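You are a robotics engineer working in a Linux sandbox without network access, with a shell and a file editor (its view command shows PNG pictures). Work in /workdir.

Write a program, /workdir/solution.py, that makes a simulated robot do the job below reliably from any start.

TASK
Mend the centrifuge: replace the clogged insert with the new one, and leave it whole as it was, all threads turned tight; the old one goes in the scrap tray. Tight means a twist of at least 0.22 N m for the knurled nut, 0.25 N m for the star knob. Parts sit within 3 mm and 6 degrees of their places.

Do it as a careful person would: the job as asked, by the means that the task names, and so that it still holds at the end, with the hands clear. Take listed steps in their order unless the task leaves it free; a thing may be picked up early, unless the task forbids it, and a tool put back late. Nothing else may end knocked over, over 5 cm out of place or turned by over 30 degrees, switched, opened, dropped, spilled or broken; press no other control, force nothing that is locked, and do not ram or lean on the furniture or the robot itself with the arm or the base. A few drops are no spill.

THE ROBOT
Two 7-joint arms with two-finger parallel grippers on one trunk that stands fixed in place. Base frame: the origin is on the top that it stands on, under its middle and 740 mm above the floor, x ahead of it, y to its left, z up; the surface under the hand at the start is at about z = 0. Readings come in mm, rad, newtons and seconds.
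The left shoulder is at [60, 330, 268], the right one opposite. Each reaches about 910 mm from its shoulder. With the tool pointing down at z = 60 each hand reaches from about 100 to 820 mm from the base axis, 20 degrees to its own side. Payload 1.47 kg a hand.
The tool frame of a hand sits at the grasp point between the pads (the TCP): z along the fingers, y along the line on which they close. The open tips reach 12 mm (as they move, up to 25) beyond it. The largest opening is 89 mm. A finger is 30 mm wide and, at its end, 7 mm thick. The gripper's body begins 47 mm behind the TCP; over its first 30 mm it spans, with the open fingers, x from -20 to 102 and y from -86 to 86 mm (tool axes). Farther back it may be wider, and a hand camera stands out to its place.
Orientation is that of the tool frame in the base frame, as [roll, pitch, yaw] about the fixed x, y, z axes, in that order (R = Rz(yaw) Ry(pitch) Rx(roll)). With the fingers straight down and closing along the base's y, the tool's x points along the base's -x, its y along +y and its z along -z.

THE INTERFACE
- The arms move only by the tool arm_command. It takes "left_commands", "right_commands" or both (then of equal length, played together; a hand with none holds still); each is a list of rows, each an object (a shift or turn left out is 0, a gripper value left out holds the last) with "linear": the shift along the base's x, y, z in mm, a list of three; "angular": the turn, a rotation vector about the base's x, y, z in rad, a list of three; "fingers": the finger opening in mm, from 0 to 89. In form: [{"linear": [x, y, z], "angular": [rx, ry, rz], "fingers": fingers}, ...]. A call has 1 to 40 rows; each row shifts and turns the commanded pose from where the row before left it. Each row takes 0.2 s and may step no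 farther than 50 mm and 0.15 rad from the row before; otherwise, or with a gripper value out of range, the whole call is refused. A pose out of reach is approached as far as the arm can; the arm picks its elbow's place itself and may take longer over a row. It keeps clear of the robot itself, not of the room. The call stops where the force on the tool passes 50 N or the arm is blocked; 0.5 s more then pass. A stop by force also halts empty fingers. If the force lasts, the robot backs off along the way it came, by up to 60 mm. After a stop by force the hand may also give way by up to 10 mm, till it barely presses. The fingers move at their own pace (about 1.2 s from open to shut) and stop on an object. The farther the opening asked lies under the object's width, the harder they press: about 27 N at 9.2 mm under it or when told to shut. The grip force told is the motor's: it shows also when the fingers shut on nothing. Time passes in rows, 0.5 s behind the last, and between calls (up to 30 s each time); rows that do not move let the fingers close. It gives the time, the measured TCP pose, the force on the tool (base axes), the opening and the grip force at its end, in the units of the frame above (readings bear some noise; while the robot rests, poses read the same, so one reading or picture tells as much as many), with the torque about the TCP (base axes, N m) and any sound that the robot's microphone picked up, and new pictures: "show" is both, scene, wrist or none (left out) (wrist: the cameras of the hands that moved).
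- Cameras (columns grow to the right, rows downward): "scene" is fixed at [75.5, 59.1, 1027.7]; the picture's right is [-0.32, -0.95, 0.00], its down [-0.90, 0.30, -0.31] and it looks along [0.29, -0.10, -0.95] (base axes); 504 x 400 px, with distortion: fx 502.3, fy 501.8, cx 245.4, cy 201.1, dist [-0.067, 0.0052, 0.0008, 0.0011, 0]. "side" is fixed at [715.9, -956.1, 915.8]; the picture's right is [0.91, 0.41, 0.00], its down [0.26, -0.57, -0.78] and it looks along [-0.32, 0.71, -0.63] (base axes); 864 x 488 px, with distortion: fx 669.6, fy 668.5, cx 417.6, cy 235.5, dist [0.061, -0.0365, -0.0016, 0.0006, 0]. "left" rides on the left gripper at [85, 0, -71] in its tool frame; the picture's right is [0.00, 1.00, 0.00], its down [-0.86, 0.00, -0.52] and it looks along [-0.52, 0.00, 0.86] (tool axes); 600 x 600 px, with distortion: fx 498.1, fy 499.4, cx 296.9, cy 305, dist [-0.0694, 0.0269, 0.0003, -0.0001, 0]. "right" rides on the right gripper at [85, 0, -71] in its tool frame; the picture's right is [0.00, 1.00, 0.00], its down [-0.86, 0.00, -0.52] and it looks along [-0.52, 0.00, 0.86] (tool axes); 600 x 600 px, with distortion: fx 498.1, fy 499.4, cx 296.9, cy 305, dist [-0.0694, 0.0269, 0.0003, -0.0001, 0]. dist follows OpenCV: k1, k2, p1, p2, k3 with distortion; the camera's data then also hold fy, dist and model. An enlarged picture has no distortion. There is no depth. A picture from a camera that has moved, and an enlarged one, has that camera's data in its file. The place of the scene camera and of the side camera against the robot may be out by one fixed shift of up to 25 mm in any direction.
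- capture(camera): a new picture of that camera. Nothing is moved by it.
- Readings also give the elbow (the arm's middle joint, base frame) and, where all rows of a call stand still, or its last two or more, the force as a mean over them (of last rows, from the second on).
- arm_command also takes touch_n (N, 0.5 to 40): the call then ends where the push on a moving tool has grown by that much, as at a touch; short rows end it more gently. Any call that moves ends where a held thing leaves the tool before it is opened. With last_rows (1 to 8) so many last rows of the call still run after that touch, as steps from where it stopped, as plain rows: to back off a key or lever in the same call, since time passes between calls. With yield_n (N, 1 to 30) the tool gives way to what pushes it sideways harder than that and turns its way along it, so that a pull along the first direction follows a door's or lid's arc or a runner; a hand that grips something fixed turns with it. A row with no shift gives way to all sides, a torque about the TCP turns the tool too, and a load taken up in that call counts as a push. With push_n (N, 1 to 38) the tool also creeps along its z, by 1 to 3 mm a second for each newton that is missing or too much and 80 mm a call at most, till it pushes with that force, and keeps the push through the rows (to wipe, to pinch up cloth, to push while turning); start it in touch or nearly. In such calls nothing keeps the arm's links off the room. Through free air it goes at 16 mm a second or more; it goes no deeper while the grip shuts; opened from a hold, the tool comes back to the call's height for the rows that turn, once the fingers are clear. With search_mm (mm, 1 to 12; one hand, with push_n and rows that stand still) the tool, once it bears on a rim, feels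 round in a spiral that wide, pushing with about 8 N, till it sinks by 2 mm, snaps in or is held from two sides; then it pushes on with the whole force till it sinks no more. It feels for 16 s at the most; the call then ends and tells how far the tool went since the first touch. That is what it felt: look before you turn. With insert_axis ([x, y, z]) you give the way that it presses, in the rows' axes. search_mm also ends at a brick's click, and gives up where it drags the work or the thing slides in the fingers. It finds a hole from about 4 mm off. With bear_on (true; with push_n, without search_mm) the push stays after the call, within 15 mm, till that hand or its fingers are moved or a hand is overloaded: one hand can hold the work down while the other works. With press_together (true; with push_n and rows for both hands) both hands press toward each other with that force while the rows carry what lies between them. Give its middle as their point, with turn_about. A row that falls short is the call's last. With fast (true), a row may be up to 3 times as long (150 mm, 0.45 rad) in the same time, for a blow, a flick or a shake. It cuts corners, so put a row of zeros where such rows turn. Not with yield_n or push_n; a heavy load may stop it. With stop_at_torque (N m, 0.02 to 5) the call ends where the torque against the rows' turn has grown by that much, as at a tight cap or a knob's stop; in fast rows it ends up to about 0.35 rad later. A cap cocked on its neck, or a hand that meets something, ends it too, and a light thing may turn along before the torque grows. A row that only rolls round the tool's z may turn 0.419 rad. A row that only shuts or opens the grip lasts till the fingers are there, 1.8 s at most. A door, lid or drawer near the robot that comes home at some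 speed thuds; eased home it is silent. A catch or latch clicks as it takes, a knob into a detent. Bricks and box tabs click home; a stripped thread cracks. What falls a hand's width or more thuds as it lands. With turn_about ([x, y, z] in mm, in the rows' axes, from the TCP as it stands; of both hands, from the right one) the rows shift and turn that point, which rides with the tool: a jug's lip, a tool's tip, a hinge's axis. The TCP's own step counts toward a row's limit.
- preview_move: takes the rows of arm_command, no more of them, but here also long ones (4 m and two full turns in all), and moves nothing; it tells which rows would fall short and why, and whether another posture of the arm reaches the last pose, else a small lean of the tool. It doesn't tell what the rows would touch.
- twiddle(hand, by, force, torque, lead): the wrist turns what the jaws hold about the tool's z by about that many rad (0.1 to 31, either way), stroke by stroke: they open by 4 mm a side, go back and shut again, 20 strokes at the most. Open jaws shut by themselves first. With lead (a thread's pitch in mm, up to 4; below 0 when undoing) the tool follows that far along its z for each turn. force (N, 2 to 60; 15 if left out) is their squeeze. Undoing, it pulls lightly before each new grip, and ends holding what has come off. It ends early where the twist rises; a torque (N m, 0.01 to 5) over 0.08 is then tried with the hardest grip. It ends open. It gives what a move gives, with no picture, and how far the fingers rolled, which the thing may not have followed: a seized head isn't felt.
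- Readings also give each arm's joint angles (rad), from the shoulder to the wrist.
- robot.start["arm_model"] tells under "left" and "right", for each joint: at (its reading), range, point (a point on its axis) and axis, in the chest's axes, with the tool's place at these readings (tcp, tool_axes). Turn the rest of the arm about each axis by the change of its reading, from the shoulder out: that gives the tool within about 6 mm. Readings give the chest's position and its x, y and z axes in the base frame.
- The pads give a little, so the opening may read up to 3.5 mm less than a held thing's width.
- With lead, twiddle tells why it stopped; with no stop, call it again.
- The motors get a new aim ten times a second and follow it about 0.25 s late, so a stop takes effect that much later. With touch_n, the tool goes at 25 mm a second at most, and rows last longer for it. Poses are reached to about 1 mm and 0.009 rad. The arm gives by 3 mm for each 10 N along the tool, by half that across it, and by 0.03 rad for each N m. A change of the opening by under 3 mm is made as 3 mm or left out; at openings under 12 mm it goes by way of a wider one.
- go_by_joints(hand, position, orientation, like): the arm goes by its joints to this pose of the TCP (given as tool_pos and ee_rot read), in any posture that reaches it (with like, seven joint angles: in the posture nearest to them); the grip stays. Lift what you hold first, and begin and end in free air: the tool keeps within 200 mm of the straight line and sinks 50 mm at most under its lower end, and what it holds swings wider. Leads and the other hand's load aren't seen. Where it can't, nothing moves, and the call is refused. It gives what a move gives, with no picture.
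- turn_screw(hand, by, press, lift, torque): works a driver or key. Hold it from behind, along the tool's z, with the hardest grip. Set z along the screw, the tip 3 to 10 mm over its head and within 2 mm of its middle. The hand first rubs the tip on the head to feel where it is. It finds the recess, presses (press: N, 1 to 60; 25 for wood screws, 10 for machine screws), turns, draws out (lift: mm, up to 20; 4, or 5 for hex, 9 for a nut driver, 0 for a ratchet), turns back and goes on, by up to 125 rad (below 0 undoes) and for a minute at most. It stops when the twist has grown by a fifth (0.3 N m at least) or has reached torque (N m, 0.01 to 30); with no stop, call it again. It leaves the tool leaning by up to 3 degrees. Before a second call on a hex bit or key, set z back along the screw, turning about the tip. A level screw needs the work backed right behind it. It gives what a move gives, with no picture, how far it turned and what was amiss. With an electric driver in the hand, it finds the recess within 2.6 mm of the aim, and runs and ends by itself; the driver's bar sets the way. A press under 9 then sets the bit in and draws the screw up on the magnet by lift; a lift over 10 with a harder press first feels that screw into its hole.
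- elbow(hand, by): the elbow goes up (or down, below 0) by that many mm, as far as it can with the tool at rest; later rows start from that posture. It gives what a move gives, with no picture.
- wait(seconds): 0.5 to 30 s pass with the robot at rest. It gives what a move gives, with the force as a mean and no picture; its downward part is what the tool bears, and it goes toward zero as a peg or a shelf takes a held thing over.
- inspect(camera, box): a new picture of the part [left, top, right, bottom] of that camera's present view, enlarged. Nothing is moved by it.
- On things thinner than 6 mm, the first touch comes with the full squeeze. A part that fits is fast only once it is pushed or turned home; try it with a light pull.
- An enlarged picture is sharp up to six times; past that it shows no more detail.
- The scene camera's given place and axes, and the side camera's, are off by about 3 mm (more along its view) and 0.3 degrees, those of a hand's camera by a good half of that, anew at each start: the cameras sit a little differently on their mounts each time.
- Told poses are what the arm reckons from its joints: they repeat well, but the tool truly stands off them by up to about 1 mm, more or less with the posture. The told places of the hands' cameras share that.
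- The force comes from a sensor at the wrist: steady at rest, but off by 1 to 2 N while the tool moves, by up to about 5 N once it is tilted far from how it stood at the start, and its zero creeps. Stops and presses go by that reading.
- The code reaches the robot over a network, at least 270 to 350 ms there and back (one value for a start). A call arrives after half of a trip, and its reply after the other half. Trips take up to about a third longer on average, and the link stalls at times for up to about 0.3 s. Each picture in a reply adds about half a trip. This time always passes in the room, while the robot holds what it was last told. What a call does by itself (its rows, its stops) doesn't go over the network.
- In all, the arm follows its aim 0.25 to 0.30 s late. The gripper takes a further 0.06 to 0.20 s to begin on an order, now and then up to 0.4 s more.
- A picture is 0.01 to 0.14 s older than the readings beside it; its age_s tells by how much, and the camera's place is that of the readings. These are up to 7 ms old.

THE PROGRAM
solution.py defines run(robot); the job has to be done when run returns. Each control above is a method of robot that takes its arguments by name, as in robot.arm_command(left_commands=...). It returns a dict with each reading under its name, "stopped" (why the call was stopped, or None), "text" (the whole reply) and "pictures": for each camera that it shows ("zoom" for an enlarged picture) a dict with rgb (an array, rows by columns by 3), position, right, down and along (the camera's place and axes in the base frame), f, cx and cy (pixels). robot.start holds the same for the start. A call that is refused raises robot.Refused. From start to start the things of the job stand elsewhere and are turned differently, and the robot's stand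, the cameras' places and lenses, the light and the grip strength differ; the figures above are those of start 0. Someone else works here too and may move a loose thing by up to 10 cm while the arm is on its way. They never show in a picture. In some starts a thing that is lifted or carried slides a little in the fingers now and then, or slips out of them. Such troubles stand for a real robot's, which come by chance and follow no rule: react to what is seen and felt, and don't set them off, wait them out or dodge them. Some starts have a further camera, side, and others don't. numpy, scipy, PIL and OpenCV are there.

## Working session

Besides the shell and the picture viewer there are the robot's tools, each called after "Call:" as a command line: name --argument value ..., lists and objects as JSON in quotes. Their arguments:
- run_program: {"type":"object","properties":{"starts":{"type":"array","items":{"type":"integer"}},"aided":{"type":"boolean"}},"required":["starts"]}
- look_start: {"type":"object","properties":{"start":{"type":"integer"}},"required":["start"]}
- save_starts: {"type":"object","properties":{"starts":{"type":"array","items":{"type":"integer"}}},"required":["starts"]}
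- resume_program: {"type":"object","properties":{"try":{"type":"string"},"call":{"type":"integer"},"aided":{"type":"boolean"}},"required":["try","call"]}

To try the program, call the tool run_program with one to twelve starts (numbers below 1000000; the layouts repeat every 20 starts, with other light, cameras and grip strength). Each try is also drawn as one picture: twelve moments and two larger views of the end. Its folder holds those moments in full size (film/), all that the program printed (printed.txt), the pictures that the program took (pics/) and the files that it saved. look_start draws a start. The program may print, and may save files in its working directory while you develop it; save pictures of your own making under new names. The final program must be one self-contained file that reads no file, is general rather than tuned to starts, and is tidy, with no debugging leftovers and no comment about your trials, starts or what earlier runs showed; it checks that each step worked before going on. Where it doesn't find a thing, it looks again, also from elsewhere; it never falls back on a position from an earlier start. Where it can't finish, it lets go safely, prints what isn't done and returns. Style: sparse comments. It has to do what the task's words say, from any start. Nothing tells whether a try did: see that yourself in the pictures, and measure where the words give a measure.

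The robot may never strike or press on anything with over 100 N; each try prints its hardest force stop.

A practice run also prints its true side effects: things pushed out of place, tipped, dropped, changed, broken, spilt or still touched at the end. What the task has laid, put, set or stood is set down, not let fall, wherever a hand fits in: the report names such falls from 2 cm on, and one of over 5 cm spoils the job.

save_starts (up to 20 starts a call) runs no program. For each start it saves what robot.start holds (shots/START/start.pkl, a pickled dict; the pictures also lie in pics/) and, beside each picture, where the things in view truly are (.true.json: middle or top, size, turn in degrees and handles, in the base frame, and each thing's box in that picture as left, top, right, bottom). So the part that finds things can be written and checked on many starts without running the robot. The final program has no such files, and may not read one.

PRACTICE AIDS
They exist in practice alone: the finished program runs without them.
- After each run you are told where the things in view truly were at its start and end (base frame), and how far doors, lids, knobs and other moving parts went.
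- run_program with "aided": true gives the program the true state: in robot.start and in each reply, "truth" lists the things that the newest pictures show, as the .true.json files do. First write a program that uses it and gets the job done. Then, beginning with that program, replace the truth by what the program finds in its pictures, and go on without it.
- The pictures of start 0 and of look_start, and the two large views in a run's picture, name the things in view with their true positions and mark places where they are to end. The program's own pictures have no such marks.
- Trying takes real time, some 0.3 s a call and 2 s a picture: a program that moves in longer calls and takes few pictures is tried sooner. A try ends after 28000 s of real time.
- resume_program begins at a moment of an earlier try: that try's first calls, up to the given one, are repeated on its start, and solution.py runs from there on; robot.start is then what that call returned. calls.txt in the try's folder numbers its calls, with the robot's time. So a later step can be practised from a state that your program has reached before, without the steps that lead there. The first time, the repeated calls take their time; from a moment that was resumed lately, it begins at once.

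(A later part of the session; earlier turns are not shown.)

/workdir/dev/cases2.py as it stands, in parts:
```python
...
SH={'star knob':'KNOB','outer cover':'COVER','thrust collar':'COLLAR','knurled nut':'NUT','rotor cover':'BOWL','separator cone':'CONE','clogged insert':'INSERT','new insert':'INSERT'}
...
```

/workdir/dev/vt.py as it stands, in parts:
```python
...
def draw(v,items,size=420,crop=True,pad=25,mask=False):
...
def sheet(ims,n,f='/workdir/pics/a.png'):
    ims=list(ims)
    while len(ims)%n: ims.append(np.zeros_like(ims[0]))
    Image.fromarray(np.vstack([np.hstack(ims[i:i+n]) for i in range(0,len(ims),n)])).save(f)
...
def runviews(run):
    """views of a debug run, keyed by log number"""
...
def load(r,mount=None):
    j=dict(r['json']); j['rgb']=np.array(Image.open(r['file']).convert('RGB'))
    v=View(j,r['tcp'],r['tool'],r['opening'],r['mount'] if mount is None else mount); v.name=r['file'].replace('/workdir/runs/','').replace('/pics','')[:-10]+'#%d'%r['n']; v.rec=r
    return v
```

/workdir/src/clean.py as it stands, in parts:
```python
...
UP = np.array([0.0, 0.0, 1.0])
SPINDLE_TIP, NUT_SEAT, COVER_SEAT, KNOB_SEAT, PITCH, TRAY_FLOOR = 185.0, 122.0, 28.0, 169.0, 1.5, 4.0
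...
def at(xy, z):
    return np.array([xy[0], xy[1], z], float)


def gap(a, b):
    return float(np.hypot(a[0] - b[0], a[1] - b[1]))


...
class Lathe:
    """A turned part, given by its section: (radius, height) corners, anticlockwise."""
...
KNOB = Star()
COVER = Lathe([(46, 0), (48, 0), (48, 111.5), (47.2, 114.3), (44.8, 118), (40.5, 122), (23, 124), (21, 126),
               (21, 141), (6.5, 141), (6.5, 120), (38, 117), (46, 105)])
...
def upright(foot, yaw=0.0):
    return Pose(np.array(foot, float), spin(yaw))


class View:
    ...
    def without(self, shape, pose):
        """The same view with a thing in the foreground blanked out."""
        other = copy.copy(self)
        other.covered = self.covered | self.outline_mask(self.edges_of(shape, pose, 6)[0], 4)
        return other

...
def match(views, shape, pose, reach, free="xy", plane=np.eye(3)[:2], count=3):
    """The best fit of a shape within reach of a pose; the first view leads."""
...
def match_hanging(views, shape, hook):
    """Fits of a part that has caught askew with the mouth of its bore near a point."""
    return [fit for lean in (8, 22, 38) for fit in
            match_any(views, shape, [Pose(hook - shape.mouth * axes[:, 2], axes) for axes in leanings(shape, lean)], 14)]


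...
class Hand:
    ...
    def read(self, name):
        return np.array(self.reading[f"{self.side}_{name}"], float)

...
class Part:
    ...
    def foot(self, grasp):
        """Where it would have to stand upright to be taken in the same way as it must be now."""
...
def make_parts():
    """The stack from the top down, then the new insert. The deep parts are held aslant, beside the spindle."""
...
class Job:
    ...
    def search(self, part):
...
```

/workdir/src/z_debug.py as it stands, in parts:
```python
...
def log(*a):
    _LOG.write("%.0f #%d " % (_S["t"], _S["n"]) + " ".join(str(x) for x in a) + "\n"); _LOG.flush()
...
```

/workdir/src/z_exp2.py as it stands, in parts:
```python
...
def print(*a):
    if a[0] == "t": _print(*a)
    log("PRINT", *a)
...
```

```bash
cd /workdir; sed -n 331,600p src/d_job.py; cat src/z_debug.py src/z_exp2.py
```

```text
        if not part.tumbled:
            self.sight(hand, part, 5, free)
            hand.settle(grasp.tcp(part.foot(grasp), hand.azimuth))
        hand.close_on(part, part.pose)
        if self.table.on_spindle(part.pose):
            self.lift_off(part)
        else:
            hand.go(hand.position + (20 + part.shape.height * part.tumbled) * UP, 10)
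        if part.pose.lean > 8:
            hand.level_load()
            self.sight_load(hand)
        return True

    def set_down(self, hand, spots, relief):
        """Puts the held part down on the first spot that can be reached."""
        part, grasp, floor = hand.load, hand.grasp, spots[0][2]
        stances = [stance for spot in spots for stance in self.table.landings(hand, spot, relief)[:12 // len(spots)]]
        if not self.travel(hand, stances, grasp.tilt, 45):
            raise Mishap(f"there is no way to put the {part.name} down")

        def height():
            return min(part.shape.extent(hand.carried)[0], hand.position[2] - grasp.height + grasp.low) - floor

        self.sight_load(hand)
        touch = hand.position[2] - height()
        hand.feel(touch - 6, 4, [(touch - 7, touch + 8)])
        if height() > 4:
            self.sight_load(hand)
            if height() > 4:
                raise Mishap(f"something is under the {part.name}")
        pose = hand.carried
        part.pose = upright(at(pose.foot, floor), pose.yaw) if pose.lean < 60 else pose
        hand.release(grasp.opening)
        self.sight(hand, part, 6 + pose.lean / 5, "xyzabc" if part.tumbled else "xy")
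        hand.go(at(hand.position, max(part.shape.extent(part.pose)[1] + 40, hand.position[2] + 20)), 20)

    def stand(self, hand, wanted):
        """Stands the held part where the working hand can take it again with the wanted grasp."""
        relief = self.table.relief([hand.load])
        spots = self.spots(hand.load, {(hand, hand.grasp), (self.hand, wanted)}, relief)
        if not spots:
            raise Failure(f"there is no room for the {hand.load.name}")
        self.set_down(hand, spots[:4], relief)

    def take_off(self, part):
        """Lifts the topmost part off the spindle."""
        hand, grasp, foot = self.hand, part.grasp, part.pose.foot
        self.over_spindle(part, foot, SPINDLE_TIP + 35 - part.seat - grasp.height + 25 * bool(grasp.tilt))
        hand.grasp = grasp
        tcp = grasp.tcp(foot, hand.azimuth)
        hand.settle(at(tcp, hand.position[2]))
        if not hand.feel(tcp[2], 6):
            raise Mishap(f"the fingers met something at the {part.name}")
        seen = self.sight(hand, part, 4, "xyz")
        self.seats.setdefault(part.shape, seen.foot)
        part.pose = replace(seen, foot=at(seen.foot if grasp.tilt else self.table.axis, foot[2]))
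        hand.settle(grasp.tcp(part.pose.foot, hand.azimuth))
        if part.torque:
            self.unscrew(part)
        else:
            hand.close_on(part, part.pose)
        self.lift_off(part)

    def lift_off(self, part):
        hand = self.hand
        clear = hand.position[2] + max(SPINDLE_TIP + 20 - part.shape.extent(hand.carried)[0], 12)
        if not hand.feel(clear if part.pose.lean > 6 else hand.position[2] + 10, 14):
            raise Mishap(f"the {part.name} does not come off")
        hand.go(at(hand.position, clear), 20)

    def put_on(self, part):
        """Lowers the held part over the spindle, feeling round where it catches; tells whether it came to rest."""
        hand, seat = self.hand, self.seats[part.shape]
        self.over_spindle(part, seat, SPINDLE_TIP + 20 - part.seat)
        self.sight_load(hand)
        hand.settle(hand.position + at(seat, SPINDLE_TIP + 15) - hand.carried.foot)
        rest, mouth = part.seat + 10 * bool(part.torque), part.shape.mouth
        deepest, offsets = hand.position + 10 * UP, []
        while True:
            above = hand.position[2] - hand.carried.foot[2]
            hand.feel(rest + above - 5, 5, [(above + NUT_SEAT - mouth - 5, above + SPINDLE_TIP - mouth + 6),
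                                            (above + rest - 5, above + rest + 6)])
            deeper = hand.position[2] < deepest[2] - 1
            if deeper and rest + 2.2 < hand.carried.foot[2] < rest + 12:
                self.sight_load(hand)
            if hand.carried.foot[2] < rest + (2.2 if deeper or offsets else 5):
                part.pose = replace(hand.carried, foot=at(self.table.axis, hand.carried.foot[2]))
                return True
            if deeper:
                deepest = hand.position
                offsets = [r * heading(720 * k / n) for r, n in ((1.3, 5), (2.8, 9)) for k in range(n)]
            elif offsets:
                hand.go(hand.position + 3 * UP)
                hand.settle(at(deepest + offsets.pop(0), hand.position[2]))
            else:
                return False

    # ---- threads

    def stroke_ends(self, part):
        """The lowest and highest azimuth for a grip that the wrist allows."""
        middle = self.hand.azimuth - self.hand.wrist
        if part.shape is not KNOB:
            return middle - 150, middle + 150
        return nearest(part.pose.yaw, middle - 128, 60), nearest(part.pose.yaw, middle + 128, 60)

    def is_threaded(self):
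        """Tries the held part with a light pull."""
        hand, z = self.hand, self.hand.position[2]
        hand.send([{"linear": [0, 0, 3.5]}, {}])
        caught = hand.position[2] < z + 1.4
        if caught:
            hand.send([{"linear": [0, 0, -3.5]}])
        return caught

    def unscrew(self, part):
        hand = self.hand
        for _ in range(16):
            low, high = self.stroke_ends(part)
            hand.roll(low - hand.azimuth)
            hand.close_on(part, part.pose)
            if not hand.roll(high - low, PITCH * (high - low) / 360):
                raise Mishap(f"the {part.name} does not turn")
            part.pose = hand.carried
            if part.pose.foot[2] > part.seat + 6.5 and not self.is_threaded():
                return
            hand.release(part.grasp.opening)
        raise Mishap(f"the {part.name} does not come off its thread")

    def turn_over(self, part):
        """The nut looks the same from both sides, but has only one that takes the thread."""
        self.lift_off(part)
        self.stand(self.hand, part.grasp)
        part.pose = Pose(part.pose.place(part.shape.height * UP), part.pose.axes * [1, -1, -1])
        self.set_free(part, part.grasp)

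    def start_thread(self, part):
        """Turns the held part onto its thread; tells whether it took."""
        hand = self.hand
        for attempt in range(4):
            hand.go(hand.position + 2 * UP)
            low, high = self.stroke_ends(part)
            hand.roll(high - hand.azimuth)
            hand.feel(hand.position[2] - 12, 3, [(0, 400)])
            if not attempt and hand.carried.foot[2] < part.seat + 4:
                self.turn_over(part)
                raise Mishap(f"the {part.name} slid over its thread")
            hand.roll(low - high, pace=12, push_n=4, stop_at_torque=0.15)
            hand.send([{"linear": [0, 0, 1.2]}])
            part.pose = hand.carried
            if self.is_threaded():
                return True
        return False

    def screw_down(self, part):
        """Tight is where a fresh grip meets the full twist at once again. The last nip makes up for the spring-back."""
        hand, stops = self.hand, 0
        for _ in range(20):
            hand.release(part.grasp.opening)
            low, high = self.stroke_ends(part)
            hand.roll(high - hand.azimuth)
            hand.settle(part.grasp.tcp(at(self.table.axis, part.pose.foot[2]), 0))
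            hand.close_on(part, part.pose)
            if stops == 2:
                hand.roll(-part.nip, pace=part.nip / 3.5)
                part.pose = hand.carried
                return
            pace = 4 if stops else 8 if part.pose.foot[2] < part.seat + 3.5 else 23
            if hand.roll(low - high, PITCH * (low - high) / 360, pace, stop_at_torque=part.torque):
                stops = 0
            else:
                stops = stops + 1 if high - hand.azimuth < 30 else 1
            part.pose = hand.carried
        raise Mishap(f"the {part.name} does not get tight")

    # ---- the steps

    def park(self, part):
        hand = self.hand
        if not hand.load and self.table.stacked(part.pose):
            self.take_off(part)
        if hand.load:
            self.stand(hand, part.grasp)
        self.set_free(part, part.grasp)

    def scrap(self, part):
        hand, table = self.hand, self.table
        if not hand.load and table.in_tray(part.pose):
            return
        spot, relief = at(table.tray.foot, TRAY_FLOOR), table.relief([part])
        if not hand.load and table.stacked(part.pose):
            self.take_off(part)
        if not hand.load or not table.azimuths(hand, spot, hand.grasp, relief):
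            self.fetch(part, replace(part.grasp, opening=82, tilt=0))
        self.set_down(hand, [spot], relief)
        table.tray = self.find_tray([self.overlook(spot)]) or table.tray
        if not table.in_tray(part.pose):
            raise Mishap(f"the {part.name} is not in the tray")

    def shift(self, part, wanted):
        """Puts a part somewhere that leaves room for the wanted grasp."""
        relief = self.table.relief([part])
        for margin, hand, grasp in product((8, 4), (self.hand, self.helper), part.grasps()):
            uses = [(hand, grasp), (self.hand, wanted)]
            if self.table.approaches(hand, part, grasp, margin) and self.spots(part, uses, relief):
                self.stow(self.hand if hand is self.helper else self.helper)
                if self.pick_up(hand, part, grasp, margin):
                    self.stand(hand, wanted)
                    self.stow(self.helper)
                    return
        raise Mishap(f"there is no way to the {part.name}")

    def set_free(self, part, wanted):
        """Gets a loose part onto its foot, a quarter turn at a time, and onto the open table."""
        for _ in range(4):
            if self.table.stands_free(part):
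                return
            self.shift(part, wanted)
        raise Mishap(f"the {part.name} does not stand")

    def fetch(self, part, grasp):
        """Gets a part into the hand, square and with the given grasp."""
        hand = self.hand
        if hand.load and hand.grasp != grasp:
            self.stand(hand, grasp)
        if hand.load:
            return
        if self.table.stacked(part.pose):
            self.take_off(part)
            return
        for _ in range(3):
            self.set_free(part, grasp)
            if self.pick_up(hand, part, grasp):
                return
            self.shift(part, grasp)
        raise Mishap(f"there is no way to the {part.name}")

    def install(self, part):
        hand, axis = self.hand, self.table.axis
        if not hand.load and not part.torque and self.table.stacked(part.pose) and part.pose.foot[2] < part.seat + 2:
            return
        self.fetch(part, part.grasp)
        if not self.put_on(part) or part.torque and not self.start_thread(part):
            self.lift_off(part)
            self.stand(hand, part.grasp)
            raise Mishap(f"the {part.name} does not go on")
        if part.torque:
            self.screw_down(part)
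        hand.release(part.grasp.opening)
        part.pose = seated = upright(at(axis, part.seat), part.pose.yaw)
        if abs(self.sight(hand, part, 4, "xyz").foot[2] - self.seats[part.shape][2]) > 2.5:
            raise Mishap(f"the {part.name} is not home")
        part.pose = seated
        hand.go(at(hand.position, max(SPINDLE_TIP + 45, hand.position[2] + 25)), 30)


def run(robot):
    job = Job(robot)
    try:
        job.run()
        print("The centrifuge is mended.")
    except (Failure, Mishap, robot.Refused) as trouble:
        print(f"Stopped: {trouble}. Not done:", ", ".join(f"{verb} the {part.name}" for verb, _, part in job.steps))
        job.give_up()


# ================= DEBUG
import traceback, time as _time, pickle as _pickle, sys as _sys
_LOG = open("log.txt", "w")
_S = {"t": 0, "n": 0, "truth": {}, "views": []}
def _r(a, k=1): return np.round(np.array(a, float), k).tolist()
def log(*a):
    _LOG.write("%.0f #%d " % (_S["t"], _S["n"]) + " ".join(str(x) for x in a) + "\n"); _LOG.flush()
class _Robot:
    def __init__(s, r): s.r = r; s.start = r.start; s.Refused = r.Refused
    def __getattr__(s, k):
        f = getattr(s.r, k)
        def call(**kw):
            try: out = f(**kw)
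            except s.r.Refused as e:
                log("REFUSED", k, str(e)[:200]); raise
            if _S["t"] > _S.get("cap_t", 1800): raise TimeoutError("debug cap")
            _S["n"] += 1; _S["t"] = out.get("t", _S["t"]); who = "<".join(_sys._getframe(i).f_code.co_name for i in (2, 3, 4))
            if k == "arm_command":
                side = "left" if "left_commands" in kw else "right"
                extra = [l for l in out["text"].split("\n") if not l.startswith(("left", "right", "chest", "t:", "stopped"))]
                log(" ", side[0], who, len(kw[side + "_commands"]), out[side + "_tool_pos"], "q7 %.0f" % np.degrees(out[side + "_joint angles"][6]), *(["q", np.degrees(out[side + "_joint angles"][:5]).round().astype(int).tolist()] if "attempt" in who else []), "F", out[side + "_contact_force"], "Tz", out[side + "_ft_torque"][2],
                    "w", out[side + "_opening"], out[side + "_gripper_force"], (out["stopped"] or "")[:90], extra or "")
            elif k == "go_by_joints": log("  JOINTS", out["stopped"], np.degrees(out[kw["hand"] + "_joint angles"]).round())
            elif k == "elbow": log("  elbow", out[kw["hand"] + "_elbow"], out[kw["hand"] + "_tool_pos"])
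            elif k == "preview_move" and "every row is in reach" not in out["text"]: log("  preview", out["text"][:260].replace("\n", " "))
            elif k == "capture":
                _S["cap"] = _S["n"]
                _S["truth"] = {t["name"]: t for t in out.get("truth", []) if "centre" in t}
            return out
        return call
def _fmt(x):
    if isinstance(x, Part): return x.name
    if isinstance(x, Pose): return "P(%s y%.0f l%.0f s%.2f)" % (_r(x.foot, 2), x.yaw, x.lean, x.support)
    if isinstance(x, Hand): return x.side
    if isinstance(x, Grasp): return "G(%.0f %.1f t%.0f)" % (x.width, x.low, x.tilt)
    if isinstance(x, (float, np.floating)): return "%.1f" % x
    if isinstance(x, np.ndarray) and x.size < 5: return str(_r(x))
    if isinstance(x, (bool, int, str, type(None), np.bool_)): return str(x)
    if isinstance(x, Lathe) or x is TRAY: return next(k for k, v in globals().items() if v is x)
    return "."
def _wrap(owner, name, enter=True):
    f = getattr(owner, name) if owner else globals()[name]
    static = owner and isinstance(owner.__dict__[name], staticmethod)
    def g(*a, **k):
        args = [_fmt(x) for x in a]
        if enter: log(">", name, *[x for x in args if x != "."])
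        try: out = f(*a, **k)
        except (Mishap, Failure) as e:
            log("!", name, e); raise
        if out is not None or not enter: log("<", name, *([] if enter else [x for x in args if x != "."]), "=", _fmt(out))
        return out
    if owner: setattr(owner, name, staticmethod(g) if static else g)
    else: globals()[name] = g
for _n in "survey plan pick_up set_down take_off put_on unscrew start_thread screw_down park scrap shift install recover search stand fetch give_up set_free turn_over".split():
    if hasattr(Job, _n): _wrap(Job, _n)
for _n in "travel find_knob find_tray find_upright find_on_spindle is_threaded examine".split():
    if hasattr(Job, _n): _wrap(Job, _n, False)
_wrap(None, "calibrate", False)
_look = Hand.look
def _look2(self):
    v = _look(self); v.number = _S["cap"]
    _S["views"].append(dict(n=v.number, side=self.side, tcp=v.tcp, tool=v.tool, opening=v.opening, told=v.told, mount=self.mount.copy(), truth=_S["truth"], fits=[]))
    return v
Hand.look = _look2
def _fit_logger(f, held):
    def g(views, shape, pose, *a, **k):
        out = f(views, shape, pose, *a, **k)
        who = _sys._getframe(1).f_code.co_name
        if who.startswith("sight"):
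            log("  ", who, _fmt(shape), _fmt(out), "d", _r(out.foot - pose.foot, 2))
            names = {KNOB: "knob", COVER: "outer", COLLAR: "collar", NUT: "nut", BOWL: "rotor", CONE: "cone", INSERT: "insert"}
            mid = out.place(shape.height / 2 * UP)
            ts = [(np.linalg.norm(np.array(t["centre"]) - mid), n, t) for n, t in _S["truth"].items() if names.get(shape, "?") in n]
            if ts:
                _, n, t = min(ts, key=lambda x: x[0]); log("      truth", n, "err", _r(mid - np.array(t["centre"])))
            _S["views"][-1]["fits"].append((_sys._getframe(2).f_code.co_name, who, _fmt(shape), pose.foot, pose.axes, out.foot, out.axes, out.support))
        return out
    return g
_fallen = match_fallen
def match_fallen(views, shape, spot, reach):
    out = _fallen(views, shape, spot, reach)
    log("   fallen", len(views), _r(spot, 0), _fmt(out), "truth", [(t["centre"], t["tilt"]) for t in _S["truth"].values() if gap(t["centre"], spot) < 40 and "tray" not in t["name"]])
    return out
match, match_held = _fit_logger(match, False), _fit_logger(match_held, True)
_run = run
def run(robot):
    _init = Job.__init__
    def init(self, r): _init(self, r); _S["job"] = self
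    Job.__init__ = init
    try: _run(_Robot(robot))
    except Exception:
        log(traceback.format_exc()); print(traceback.format_exc()[-700:])
    j = _S["job"]
    log("mount", _r(j.hand.mount, 2), "axis", j.table.axis)
    _pickle.dump(dict(views=_S["views"], fixed=j.table.fixed.astype(np.int16), mount=j.hand.mount, axis=j.table.axis), open("dump.pkl", "wb"))
    print("t", _S["t"])


_S["cap_t"] = 1750
_print = print
def print(*a):
    if a[0] == "t": _print(*a)
    log("PRINT", *a)
def _yaw(self, part):
    self.hand.look(); return _S["truth"].get(part.name, {}).get("yaw")
def _ramp(self, part, step, n, tag):
    hand = self.hand; out = [(hand.read("ft_torque")[2].item(), _yaw(self, part))]
    for i in range(n):
        hand.send([{"angular": [0, 0, np.radians(step)]}, {}]); hand.azimuth += step; hand.aim = spin(step) @ hand.aim
        out.append((hand.read("ft_torque")[2].item(), _yaw(self, part)))
    log("RAMP", tag, part.name, " ".join("%.2f/%s" % o for o in out))
_un, _roll, _done = Job.unscrew, Hand.roll, set()
def _unscrew(self, part):
    hand = self.hand
    if part not in _done:
        _done.add(part)
        def grip(end):
            hand.release(part.grasp.opening); hand.roll(self.stroke_ends(part)[end] - hand.azimuth)
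            hand.settle(part.grasp.tcp(at(self.table.axis, part.pose.foot[2]), 0)); hand.close_on(part, part.pose)
        def roll(h, degrees, *a, **k):
            out = _roll(h, degrees, *a, **k)
            if h.load: log("YAW", part.name, "roll %.0f" % degrees, out, "Tz", h.read("ft_torque")[2], _yaw(self, part))
            return out
        log("YAW", part.name, "built", _yaw(self, part))
        grip(0); _ramp(self, part, 1.5, 7, "undo-built")
        for rep in range(3):
            hand.roll(100, 0.4); part.pose = hand.carried
            Hand.roll = roll
            try: self.screw_down(part)
            finally: Hand.roll = _roll
            hand.release(part.grasp.opening); log("YAW", part.name, "final", _yaw(self, part))
            grip(0); _ramp(self, part, -1.5 if rep < 2 else 1.5, 7, "tighten" if rep < 2 else "undo")
        part.pose = hand.carried; hand.release(part.grasp.opening)
    _un(self, part)
Job.unscrew = _unscrew
_dropped = set()
def _drop(self, part):
    hand, table = self.hand, self.table
    rng = _S.setdefault("rng", np.random.default_rng(int(abs(table.axis).sum() * 1000)))
    _dropped.add(part)
    v = unit(np.r_[rng.normal(size=2), 0])
    off = rng.uniform(0.2, 1.0) * min(0.5 * part.shape.radius, 13)
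    hand.settle(hand.position + at(table.axis + off * v, 205) - hand.carried.foot)
    z = SPINDLE_TIP - part.shape.mouth + rng.uniform(4, 25)
    hand.feel(hand.position[2] + z - hand.carried.foot[2], 3)
    part.pose = hand.carried
    hand.load = None
    hand.fingers(hand.grasp.width + 14); hand.rest()
    log("DROP", part.name, "off %.1f z %.0f" % (off, z))
    raise Mishap("DROP")
def _tell(what, part):
    t = _S["truth"].get(part.name)
    log("TELL", what, part.name, "est", _r(part.pose.place(part.shape.height / 2 * UP), 0), "l%.0f s%.2f" % (part.pose.lean, part.pose.support), "true", t and (t["centre"], t["tilt"]))
_sd, _po, _se, _fs = Job.set_down, Job.put_on, Job.search, Job.find_on_spindle
def _set_down(self, hand, spots, relief):
    if hand.load not in _dropped and hand is self.hand and gap(hand.carried.foot, self.table.axis) < 10: _drop(self, hand.load)
    part = hand.load
    _sd(self, hand, spots, relief); _tell("put", part)
def _search(self, part):
    _se(self, part); _tell("found", part)
def _find(self, part):
    out = _fs(self, part); _tell("spindle", replace(part, pose=out)); return out
Job.set_down, Job.search, Job.find_on_spindle = _set_down, _search, _find
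def _exp(self):
    self.stow(self.helper); self.persist(self.survey); self.plan()
    for verb, step, part in self.steps[:7]:
        try: self.persist(step, part); log("DONE", part.name)
        except Failure as e:
            log("FAILED", part.name, e)
            if self.hand.load: self.hand.release(89)
            if self.helper.load: self.helper.release(89)
            if self.table.on_spindle(part.pose): return
Job.run = _exp
```

```bash
cd /workdir/dev; cat cases2.py t29.py vt.py; ls ../runs | tail -30; grep -h "TELL spindle" ../runs/024*/log.txt | cut -c1-200
```

```text
from vt import *
import re
SH={'star knob':'KNOB','outer cover':'COVER','thrust collar':'COLLAR','knurled nut':'NUT','rotor cover':'BOWL','separator cone':'CONE','clogged insert':'INSERT','new insert':'INSERT'}
def examines(pats):
    out=[]
    for f in sorted(sum([glob.glob('/workdir/runs/%s*/log.txt'%a) for a in pats],[])):
        run=f.split('/')[-2]; L=open(f).read().split('\n'); d,V=runviews(run); keys=sorted(V)
        for i,l in enumerate(L):
            m=re.search(r'< examine (\D+) \[',l)
            if m and 'fallen 2' in L[i-1]:
                n=int(l.split()[1][1:]); spot=np.array(eval(re.search(r'fallen 2 (\[.*?\])',L[i-1]).group(1)))
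                k=keys.index(min(keys,key=lambda k:abs(k-n))); recs=[V[keys[k-1]],V[keys[k]]]
                t=recs[0]['truth'].get(m.group(1)) or recs[1]['truth'].get(m.group(1))
                out.append(dict(run=run,n=n,name=m.group(1),shape=SH[m.group(1)],spot=spot,recs=recs,truth=t))
    return out
def fit(c):
    vs=[load(r) for r in c['recs']]; p=match_fallen(vs,globals()[c['shape']],c['spot'],15); return p
if __name__=='__main__':
    from multiprocessing import Pool
    C=examines(['022','024']); seen=set(); D=[]
    for c in C:
        key=(c['run'],c['name'],*(c['spot'][:2]//25))
        if key not in seen: seen.add(key); D.append(c)
    print(len(C),len(D))
    for c,p in zip(D,Pool(2).map(fit,D,4)): c['fit']=p
    pickle.dump(D,open('cases2.pkl','wb'))
from vt import *
D=pickle.load(open('cases2.pkl','rb'))
for c in D:
    s=globals()[c['shape']]; p=c['fit']; t=c['truth']; mid=p.place(s.height/2*UP)
    c['near']=bool(t) and gap(t['centre'],c['spot'])<40
    c['ok']=bool(t) and np.linalg.norm(mid-t['centre'])<7 and (abs(p.lean-t['tilt'])<15 or s in (NUT,COLLAR) and abs(180-p.lean-t['tilt'])<15)
    c['float']=s.extent(p)[0]
for sh in ('KNOB','COVER','COLLAR','NUT','BOWL','CONE','INSERT'):
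    for lab,f in (('ok',lambda c:c['ok']),('near-wrong',lambda c:c['near'] and not c['ok']),('false',lambda c:not c['near'] and c['fit'].support>0.5)):
        print(sh,lab,' '.join('%.2f/l%.0f/%+.0f'%(c['fit'].support,c['fit'].lean,c['float']) for c in sorted(D,key=lambda c:-c['fit'].support) if c['shape']==sh and f(c) and not (c['ok'] and c['fit'].support>0.85)))
sel=[c for c in D if c['near'] and not c['ok']][:12]+[c for c in D if c['ok'] and c['fit'].support<0.75][:12]
sheet([draw(load(c['recs'][0]),[(globals()[c['shape']],c['fit'])],230,pad=40) for c in sel],6)
for c in sel: print(c['run'],c['n'],c['name'],c['truth']['centre'],c['truth']['tilt'],'%.2f'%c['fit'].support)
pickle.dump(D,open('cases2.pkl','wb'))
import sys,json,glob,numpy as np,cv2
sys.path.insert(0,'/workdir/src')
from clean import *
from PIL import Image
# camera axes in tool frame
def view(f,opening=89,mount=None):
    if not f.startswith('/'): f='/workdir/runs/'+f
    d=json.load(open(f[:-4]+'.json')); d['rgb']=np.array(Image.open(f).convert('RGB'))
    A=np.array([d['right'],d['down'],d['along']])
    c,s=0.8565,0.5162
    B=np.array([[0,1,0],[-c,0,-s],[-s,0,c]])
    tool=A.T@B; u,_,v=np.linalg.svd(tool); tool=u@v
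    tcp=np.array(d['position'])-tool@np.array([85,0,-71.])
    v=View(d,tcp,tool,opening,np.zeros(3) if mount is None else mount); v.name=f.replace('/workdir/runs/','').replace('/pics','')
    return v
def draw(v,items,size=420,crop=True,pad=25,mask=False):
    im=np.uint8(255*(v.rgb/255)**0.7)
    if mask: im[v.covered]=im[v.covered]*0.6+np.array([80,0,0])
    px=[v.project(v.edges_of(s,p,5)[0]) for s,p in items]
    if crop and px:
        a=np.clip(np.vstack(px),0,600); c=(a.min(0)+a.max(0))/2; h=(a.max(0)-a.min(0)).max()/2+pad
    else: c=np.array([300,300.]); h=300
    k=size/2/h; M=np.array([[-k,0,size/2+k*c[0]],[0,-k,size/2+k*c[1]]])
    out=cv2.warpAffine(im,M,(size,size),flags=cv2.INTER_CUBIC)
    for a in px:
        for q in a@M[:,:2].T+M[:,2]: cv2.circle(out,tuple(np.int32(q*16)),14,(0,255,0),-1,cv2.LINE_AA,4)
    cv2.putText(out,v.name[-26:],(2,12),0,0.4,(255,255,0))
    return out
def sheet(ims,n,f='/workdir/pics/a.png'):
    ims=list(ims)
    while len(ims)%n: ims.append(np.zeros_like(ims[0]))
    Image.fromarray(np.vstack([np.hstack(ims[i:i+n]) for i in range(0,len(ims),n)])).save(f)
import pickle,os
def runviews(run):
    """views of a debug run, keyed by log number"""
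    d=pickle.load(open(f'/workdir/runs/{run}/dump.pkl','rb'))
    files=[f for f in sorted(glob.glob(f'/workdir/runs/{run}/pics/*.png'),key=lambda f:int(os.path.basename(f).split('_')[0])) if not os.path.basename(f).startswith('000')]
    out={}
    k=0
    for r in d['views']:
        while k<len(files):
            j=json.load(open(files[k][:-4]+'.json')); k+=1
            if np.abs(np.array(j['position'])-r['told']).max()<0.06: break
        else: break
        r['file']=files[k-1]; r['json']=j; out[r['n']]=r
    return d,out
def load(r,mount=None):
    j=dict(r['json']); j['rgb']=np.array(Image.open(r['file']).convert('RGB'))
    v=View(j,r['tcp'],r['tool'],r['opening'],r['mount'] if mount is None else mount); v.name=r['file'].replace('/workdir/runs/','').replace('/pics','')[:-10]+'#%d'%r['n']; v.rec=r
    return v
022_start4
022_start5
022_start6
022_start7
022_start8
022_start9
023_start60
023_start63
023_start67
023_start69
023_start70
023_start71
023_start72
023_start73
023_start75
023_start76
023_start77
023_start78
024_start0
024_start1
024_start10
024_start14
024_start18
024_start2
024_start4
024_start5
024_start6
024_start7
024_start8
024_start9
370 #218 TELL spindle star knob est [379.0, -52.0, 194.0] l39 s0.20 true ([166.0, 243.0, 11.0], 0)
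456 #262 TELL spindle outer cover est [369.0, -50.0, 133.0] l6 s0.90 true ([369.0, -50.0, 133.0], 6)
537 #307 TELL spindle thrust collar est [370.0, -50.0, 140.0] l0 s0.30 true None
1176 #713 TELL spindle knurled nut est [370.0, -50.0, 137.0] l0 s0.63 true ([370.0, -50.0, 138.0], 0)
1427 #856 TELL spindle rotor cover est [370.0, -52.0, 104.0] l6 s0.69 true ([370.0, -52.0, 105.0], 5)
1525 #903 TELL spindle separator cone est [381.0, -54.0, 128.0] l23 s0.34 true None
392 #219 TELL spindle star knob est [379.0, 48.0, 194.0] l38 s0.23 true ([498.0, 86.0, 11.0], 180)
594 #296 TELL spindle outer cover est [370.0, 49.0, 133.0] l7 s0.91 true ([370.0, 50.0, 133.0], 7)
704 #355 TELL spindle thrust collar est [372.0, 50.0, 141.0] l0 s0.39 true None
380 #225 TELL spindle star knob est [381.0, 157.0, 195.0] l27 s0.20 true ([292.0, 205.0, 11.0], 0)
515 #296 TELL spindle outer cover est [368.0, 147.0, 134.0] l9 s0.89 true ([368.0, 147.0, 133.0], 10)
600 #342 TELL spindle thrust collar est [371.0, 150.0, 140.0] l0 s0.30 true ([327.0, 41.0, 6.0], 0)
938 #558 TELL spindle knurled nut est [370.0, 151.0, 137.0] l0 s0.63 true ([370.0, 150.0, 138.0], 0)
1189 #698 TELL spindle rotor cover est [375.0, 153.0, 158.0] l23 s0.51 true ([371.0, 150.0, 153.0], 23)
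390 #227 TELL spindle star knob est [336.0, 4.0, 195.0] l9 s0.24 true ([321.0, 332.0, 11.0], 0)
513 #289 TELL spindle outer cover est [320.0, 1.0, 133.0] l8 s0.90 true ([319.0, 2.0, 133.0], 8)
599 #334 TELL spindle thrust collar est [322.0, -0.0, 141.0] l0 s0.31 true ([249.0, 17.0, 10.0], 16)
963 #562 TELL spindle knurled nut est [323.0, -0.0, 127.0] l0 s0.54 true None
401 #232 TELL spindle star knob est [330.0, 101.0, 194.0] l40 s0.22 true ([129.0, 7.0, 21.0], 90)
643 #349 TELL spindle outer cover est [321.0, 100.0, 133.0] l8 s0.90 true ([321.0, 100.0, 133.0], 7)
730 #392 TELL spindle thrust collar est [321.0, 100.0, 141.0] l0 s0.33 true ([429.0, 90.0, 15.0], 55)
1705 #1021 TELL spindle knurled nut est [320.0, 100.0, 137.0] l0 s0.65 true ([320.0, 100.0, 138.0], 0)
444 #247 TELL spindle star knob est [334.0, 113.0, 194.0] l43 s0.27 true ([652.0, 144.0, 11.0], 180)
603 #318 TELL spindle outer cover est [317.0, 104.0, 135.0] l9 s0.31 true ([304.0, 104.0, 126.0], 19)
398 #237 TELL spindle star knob est [380.0, 163.0, 192.0] l37 s0.20 true ([245.0, -83.0, 21.0], 90)
376 #223 TELL spindle star knob est [385.0, 55.0, 196.0] l8 s0.20 true ([464.0, 253.0, 11.0], 180)
803 #398 TELL spindle outer cover est [371.0, 51.0, 98.0] l0 s0.89 true ([370.0, 51.0, 99.0], 0)
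877 #441 TELL spindle thrust collar est [371.0, 51.0, 140.0] l0 s0.62 true ([370.0, 51.0, 141.0], 0)
385 #230 TELL spindle star knob est [328.0, 109.0, 194.0] l40 s0.20 true ([197.0, 61.0, 11.0], 0)
460 #270 TELL spindle outer cover est [321.0, 103.0, 133.0] l9 s0.89 true ([321.0, 103.0, 133.0], 9)
539 #314 TELL spindle thrust collar est [320.0, 100.0, 141.0] l0 s0.60 true ([320.0, 100.0, 141.0], 0)
1064 #658 TELL spindle knurled nut est [320.0, 100.0, 137.0] l0 s0.66 true ([320.0, 100.0, 138.0], 0)
1154 #703 TELL spindle rotor cover est [320.0, 102.0, 153.0] l22 s0.85 true ([320.0, 102.0, 153.0], 22)
1180 #716 TELL spindle rotor cover est [320.0, 102.0, 153.0] l22 s0.85 true ([320.0, 102.0, 153.0], 22)
1207 #730 TELL spindle rotor cover est [320.0, 102.0, 153.0] l22 s0.84 true ([320.0, 102.0, 153.0], 22)
1236 #744 TELL spindle rotor cover est [320.0, 102.0, 153.0] l22 s0.85 true ([320.0, 102.0, 153.0], 22)
1262 #757 TELL spindle rotor cover est [320.0, 102.0, 153.0] l22 s0.85 true ([320.0, 102.0, 153.0], 22)
1290 #771 TELL spindle rotor cover est [320.0, 102.0, 153.0] l22 s0.84 true ([320.0, 102.0, 153.0], 22)
1318 #785 TELL spindle rotor cover est [320.0, 102.0, 153.0] l22 s0.84 true ([320.0, 102.0, 153.0], 22)
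1346 #799 TELL spindle rotor cover est [320.0, 102.0, 153.0] l22 s0.84 true ([320.0, 102.0, 153.0], 22)
1373 #812 TELL spindle rotor cover est [320.0, 102.0, 153.0] l22 s0.86 true ([320.0, 102.0, 153.0], 22)
415 #231 TELL spindle star knob est [329.0, -49.0, 194.0] l36 s0.22 true ([248.0, -271.0, 11.0], 0)
521 #289 TELL spindle outer cover est [321.0, -48.0, 133.0] l8 s0.90 true ([321.0, -48.0, 133.0], 8)
605 #333 TELL spindle thrust collar est [321.0, -49.0, 140.0] l0 s0.31 true None
942 #545 TELL spindle knurled nut est [320.0, -50.0, 137.0] l0 s0.64 true ([320.0, -50.0, 138.0], 0)
406 #236 TELL spindle star knob est [380.0, -102.0, 195.0] l37 s0.21 true ([354.0, 189.0, 11.0], 180)
795 #410 TELL spindle outer cover est [370.0, -97.0, 133.0] l9 s0.92 true ([369.0, -97.0, 133.0], 9)
906 #472 TELL spindle thrust collar est [372.0, -99.0, 140.0] l0 s0.37 true ([208.0, -115.0, 6.0], 180)
1238 #683 TELL spindle knurled nut est [371.0, -100.0, 137.0] l0 s0.63 true ([370.0, -100.0, 138.0], 0)
1720 #957 TELL spindle rotor cover est [370.0, -99.0, 79.0] l0 s0.55 true ([370.0, -100.0, 80.0], 0)
384 #222 TELL spindle star knob est [379.0, 1.0, 193.0] l37 s0.20 true ([469.0, -232.0, 21.0], 90)
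573 #314 TELL spindle outer cover est [371.0, 2.0, 133.0] l8 s0.90 true ([371.0, 2.0, 133.0], 8)
656 #359 TELL spindle thrust collar est [372.0, 1.0, 142.0] l0 s0.36 true ([573.0, -65.0, 6.0], 0)
993 #576 TELL spindle knurled nut est [372.0, 1.0, 127.0] l0 s0.53 true None
```

```bash
cd /workdir/dev; cat > cases3.py <<'EOF'
from vt import *
import re
from cases2 import SH
def spindles(pats):
    out=[]
    for f in sorted(sum([glob.glob('/workdir/runs/%s*/log.txt'%a) for a in pats],[])):
        run=f.split('/')[-2]; L=open(f).read().split('\n')
        if not any('< find_on_spindle' in l for l in L): continue
        d,V=runviews(run); keys=sorted(V); last=None
        for i,l in enumerate(L):
            m=re.search(r'< find_on_spindle (\D+) =',l)
            if m:
                n=int(l.split()[1][1:])
                k=keys.index(min(keys,key=lambda k:abs(k-n))); recs=[V[keys[k-1]],V[keys[k]]]
                t=recs[0]['truth'].get(m.group(1)) or recs[1]['truth'].get(m.group(1))
                key=(m.group(1),str(t and t['centre']))
                if key==last: continue
                last=key
                out.append(dict(run=run,n=n,name=m.group(1),shape=SH[m.group(1)],axis=d['axis'],recs=recs,truth=t,line=l))
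    return out
if __name__=='__main__':
    C=spindles(['024']); pickle.dump(C,open('cases3.pkl','wb'))
    sel=[c for c in C if c['shape'] in('NUT','COLLAR') and (c['shape']=='NUT' or c['truth'] and gap(c['truth']['centre'],c['axis'])<20)]
    ims=[]
    for c in sel[:9]:
        m=re.search(r'P\((\[.*?\])',c['line']); p=upright(eval(m.group(1)))
        for r in c['recs']: ims.append(draw(load(r),[(globals()[c['shape']],p)],230,pad=45))
        print(c['run'],c['line'],c['truth'] and c['truth']['centre'])
    sheet(ims,6)
EOF
python3 cases3.py
```

```text
024_start0 1176 #713 < find_on_spindle knurled nut = P([369.65, -49.52, 130.13] y0 l0 s0.63) [370.0, -50.0, 138.0]
024_start10 938 #558 < find_on_spindle knurled nut = P([370.44, 150.66, 130.74] y0 l0 s0.63) [370.0, 150.0, 138.0]
024_start14 963 #562 < find_on_spindle knurled nut = P([322.8, -0.22, 120.09] y0 l0 s0.54) [-4.0, 147.0, 7.0]
024_start18 1705 #1021 < find_on_spindle knurled nut = P([320.39, 100.19, 130.77] y0 l0 s0.65) [320.0, 100.0, 138.0]
024_start5 877 #441 < find_on_spindle thrust collar = P([370.71, 51.06, 134.28] y0 l0 s0.62) [370.0, 51.0, 141.0]
024_start6 539 #314 < find_on_spindle thrust collar = P([320.08, 99.6, 135.3] y0 l0 s0.60) [320.0, 100.0, 141.0]
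024_start6 1064 #658 < find_on_spindle knurled nut = P([320.22, 99.84, 130.64] y0 l0 s0.66) [320.0, 100.0, 138.0]
024_start7 942 #545 < find_on_spindle knurled nut = P([320.1, -49.98, 130.3] y0 l0 s0.64) [320.0, -50.0, 138.0]
024_start8 1238 #683 < find_on_spindle knurled nut = P([370.76, -99.76, 130.52] y0 l0 s0.63) [370.0, -100.0, 138.0]
```

View /workdir/pics/a.png

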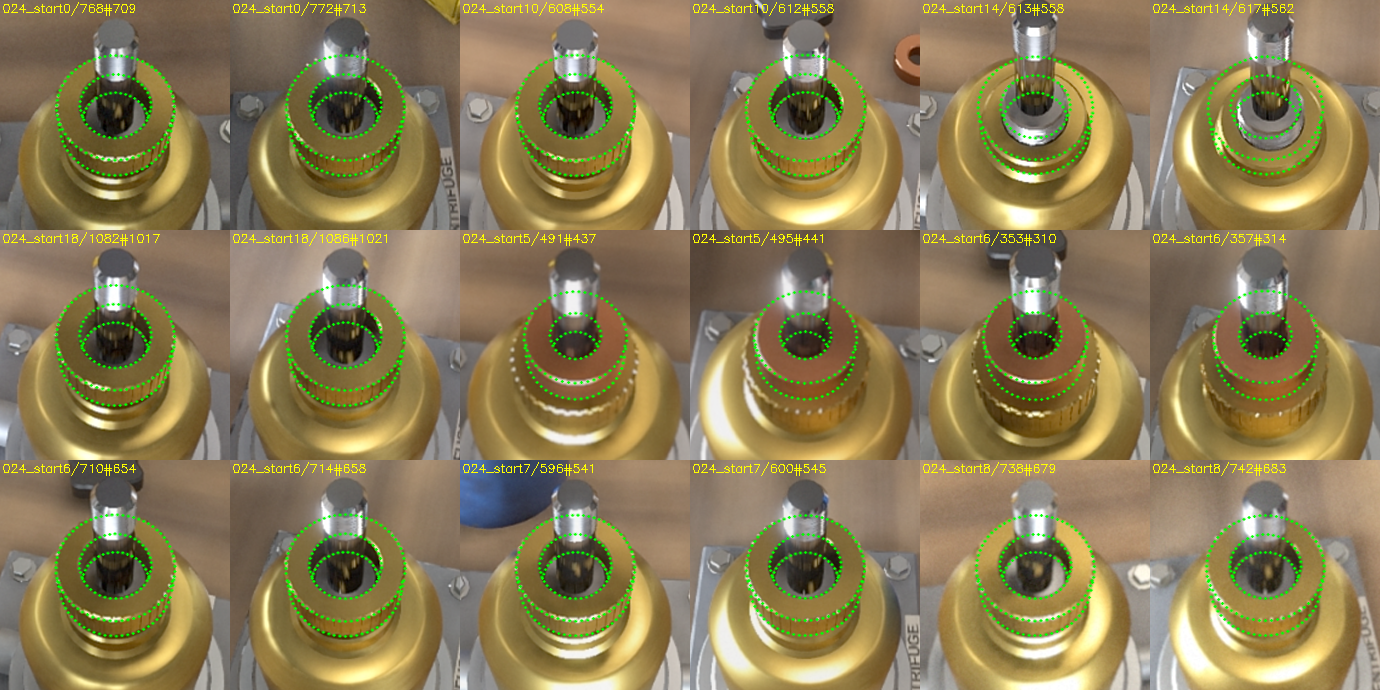

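```bash
cd /workdir/dev; cat > t30.py <<'EOF'
from vt import *
from multiprocessing import Pool
C=pickle.load(open('cases3.pkl','rb'))
ROD=Lathe([(0,0),(5.5,0),(5.5,53),(0,53)])
seat={p.name:p.seat for p in make_parts()}
def one(c):
    shape=globals()[c['shape']]; axis=c['axis']; s=seat[c['name']]
    views=[load(r) for r in c['recs']]
    if shape is not KNOB and shape is not COVER: views=[v.without(ROD,upright(at(axis,132))) for v in views]
    half=(SPINDLE_TIP-s)/2
    fits=[match(views,shape,upright(at(axis,s+half)),half+2,"xyz",np.array([UP,0.03*views[1].tool[:,1]]))]
    for level in (SPINDLE_TIP,NUT_SEAT+10):
        if level>s+shape.mouth: fits+=[f for f in match_hanging(views,shape,at(axis,level)) if f.lean>6]
    return fits
if __name__=='__main__':
    C=[c for c in C if c['shape']!='KNOB']
    for c,fits in sorted(zip(C,Pool(2).map(one,C)),key=lambda e:e[0]['shape']):
        t=c['truth']; on=t and gap(t['centre'],c['axis'])<40
        h=max(fits[1:],key=lambda f:f.support,default=None)
        print(c['run'],c['shape'],'ON  l%.0f'%t['tilt'] if on else 'absent','up %.2f d%.1f z%.1f'%(fits[0].support,gap(fits[0].foot,c['axis']),fits[0].foot[2]),h and 'hang %.2f l%.0f z%.0f'%(h.support,h.lean,h.foot[2]))
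EOF
time python3 t30.py
```

```text
024_start0 BOWL ON  l5 up 0.58 d0.6 z53.2 hang 0.58 l21 z64
024_start10 BOWL ON  l23 up 0.34 d1.0 z114.3 hang 0.54 l21 z116
024_start6 BOWL ON  l22 up 0.38 d1.3 z109.4 hang 0.85 l22 z114
024_start8 BOWL ON  l0 up 0.62 d0.3 z37.3 hang 0.40 l8 z61
024_start0 COLLAR absent up 0.43 d3.7 z135.4 hang 0.12 l34 z185
024_start1 COLLAR absent up 0.49 d3.3 z134.5 hang 0.11 l42 z185
024_start10 COLLAR absent up 0.36 d2.6 z136.3 hang 0.13 l26 z186
024_start14 COLLAR absent up 0.52 d3.6 z134.6 hang 0.16 l24 z185
024_start18 COLLAR absent up 0.38 d2.4 z136.6 hang 0.13 l38 z184
024_start5 COLLAR ON  l0 up 0.74 d0.2 z134.1 hang 0.15 l41 z184
024_start6 COLLAR ON  l0 up 0.68 d0.3 z135.1 hang 0.16 l31 z185
024_start7 COLLAR absent up 0.50 d3.5 z135.2 hang 0.23 l41 z185
024_start8 COLLAR absent up 0.49 d3.3 z134.6 hang 0.11 l19 z186
024_start9 COLLAR absent up 0.44 d2.7 z135.7 hang 0.16 l20 z184
024_start0 CONE absent up 0.77 d0.6 z79.5 hang 0.35 l21 z120
024_start0 COVER ON  l6 up 0.51 d1.7 z63.2 hang 0.90 l6 z63
024_start1 COVER ON  l7 up 0.57 d2.7 z61.9 hang 0.91 l7 z63
024_start10 COVER ON  l10 up 0.30 d0.7 z70.6 hang 0.89 l9 z64
024_start14 COVER ON  l8 up 0.35 d1.3 z67.5 hang 0.90 l8 z63
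024_start18 COVER ON  l7 up 0.41 d1.5 z57.6 hang 0.90 l8 z63
024_start2 COVER ON  l19 up 0.22 d0.7 z26.3 hang 0.31 l9 z66
024_start5 COVER ON  l0 up 0.89 d0.3 z27.6 hang 0.22 l8 z65
024_start6 COVER ON  l9 up 0.37 d0.9 z64.6 hang 0.89 l9 z63
024_start7 COVER ON  l8 up 0.37 d1.6 z66.0 hang 0.90 l8 z64
024_start8 COVER ON  l9 up 0.40 d3.3 z58.1 hang 0.92 l9 z63
024_start9 COVER ON  l8 up 0.39 d0.9 z64.0 hang 0.90 l8 z63
024_start0 NUT ON  l0 up 0.72 d0.1 z130.4 hang 0.58 l22 z130
024_start10 NUT ON  l0 up 0.73 d0.3 z130.5 hang 0.43 l32 z132
024_start14 NUT absent up 0.65 d0.3 z122.1 hang 0.62 l30 z132
024_start18 NUT ON  l0 up 0.75 d0.2 z130.7 hang 0.55 l39 z133
024_start6 NUT ON  l0 up 0.76 d0.2 z130.7 hang 0.60 l22 z130
024_start7 NUT ON  l0 up 0.73 d0.3 z129.8 hang 0.63 l23 z129
024_start8 NUT ON  l0 up 0.72 d0.3 z130.1 hang 0.60 l20 z129
024_start9 NUT absent up 0.63 d1.8 z120.8 hang 0.61 l40 z128
real	1m16.235s
user	2m13.449s
sys	0m1.072s
```

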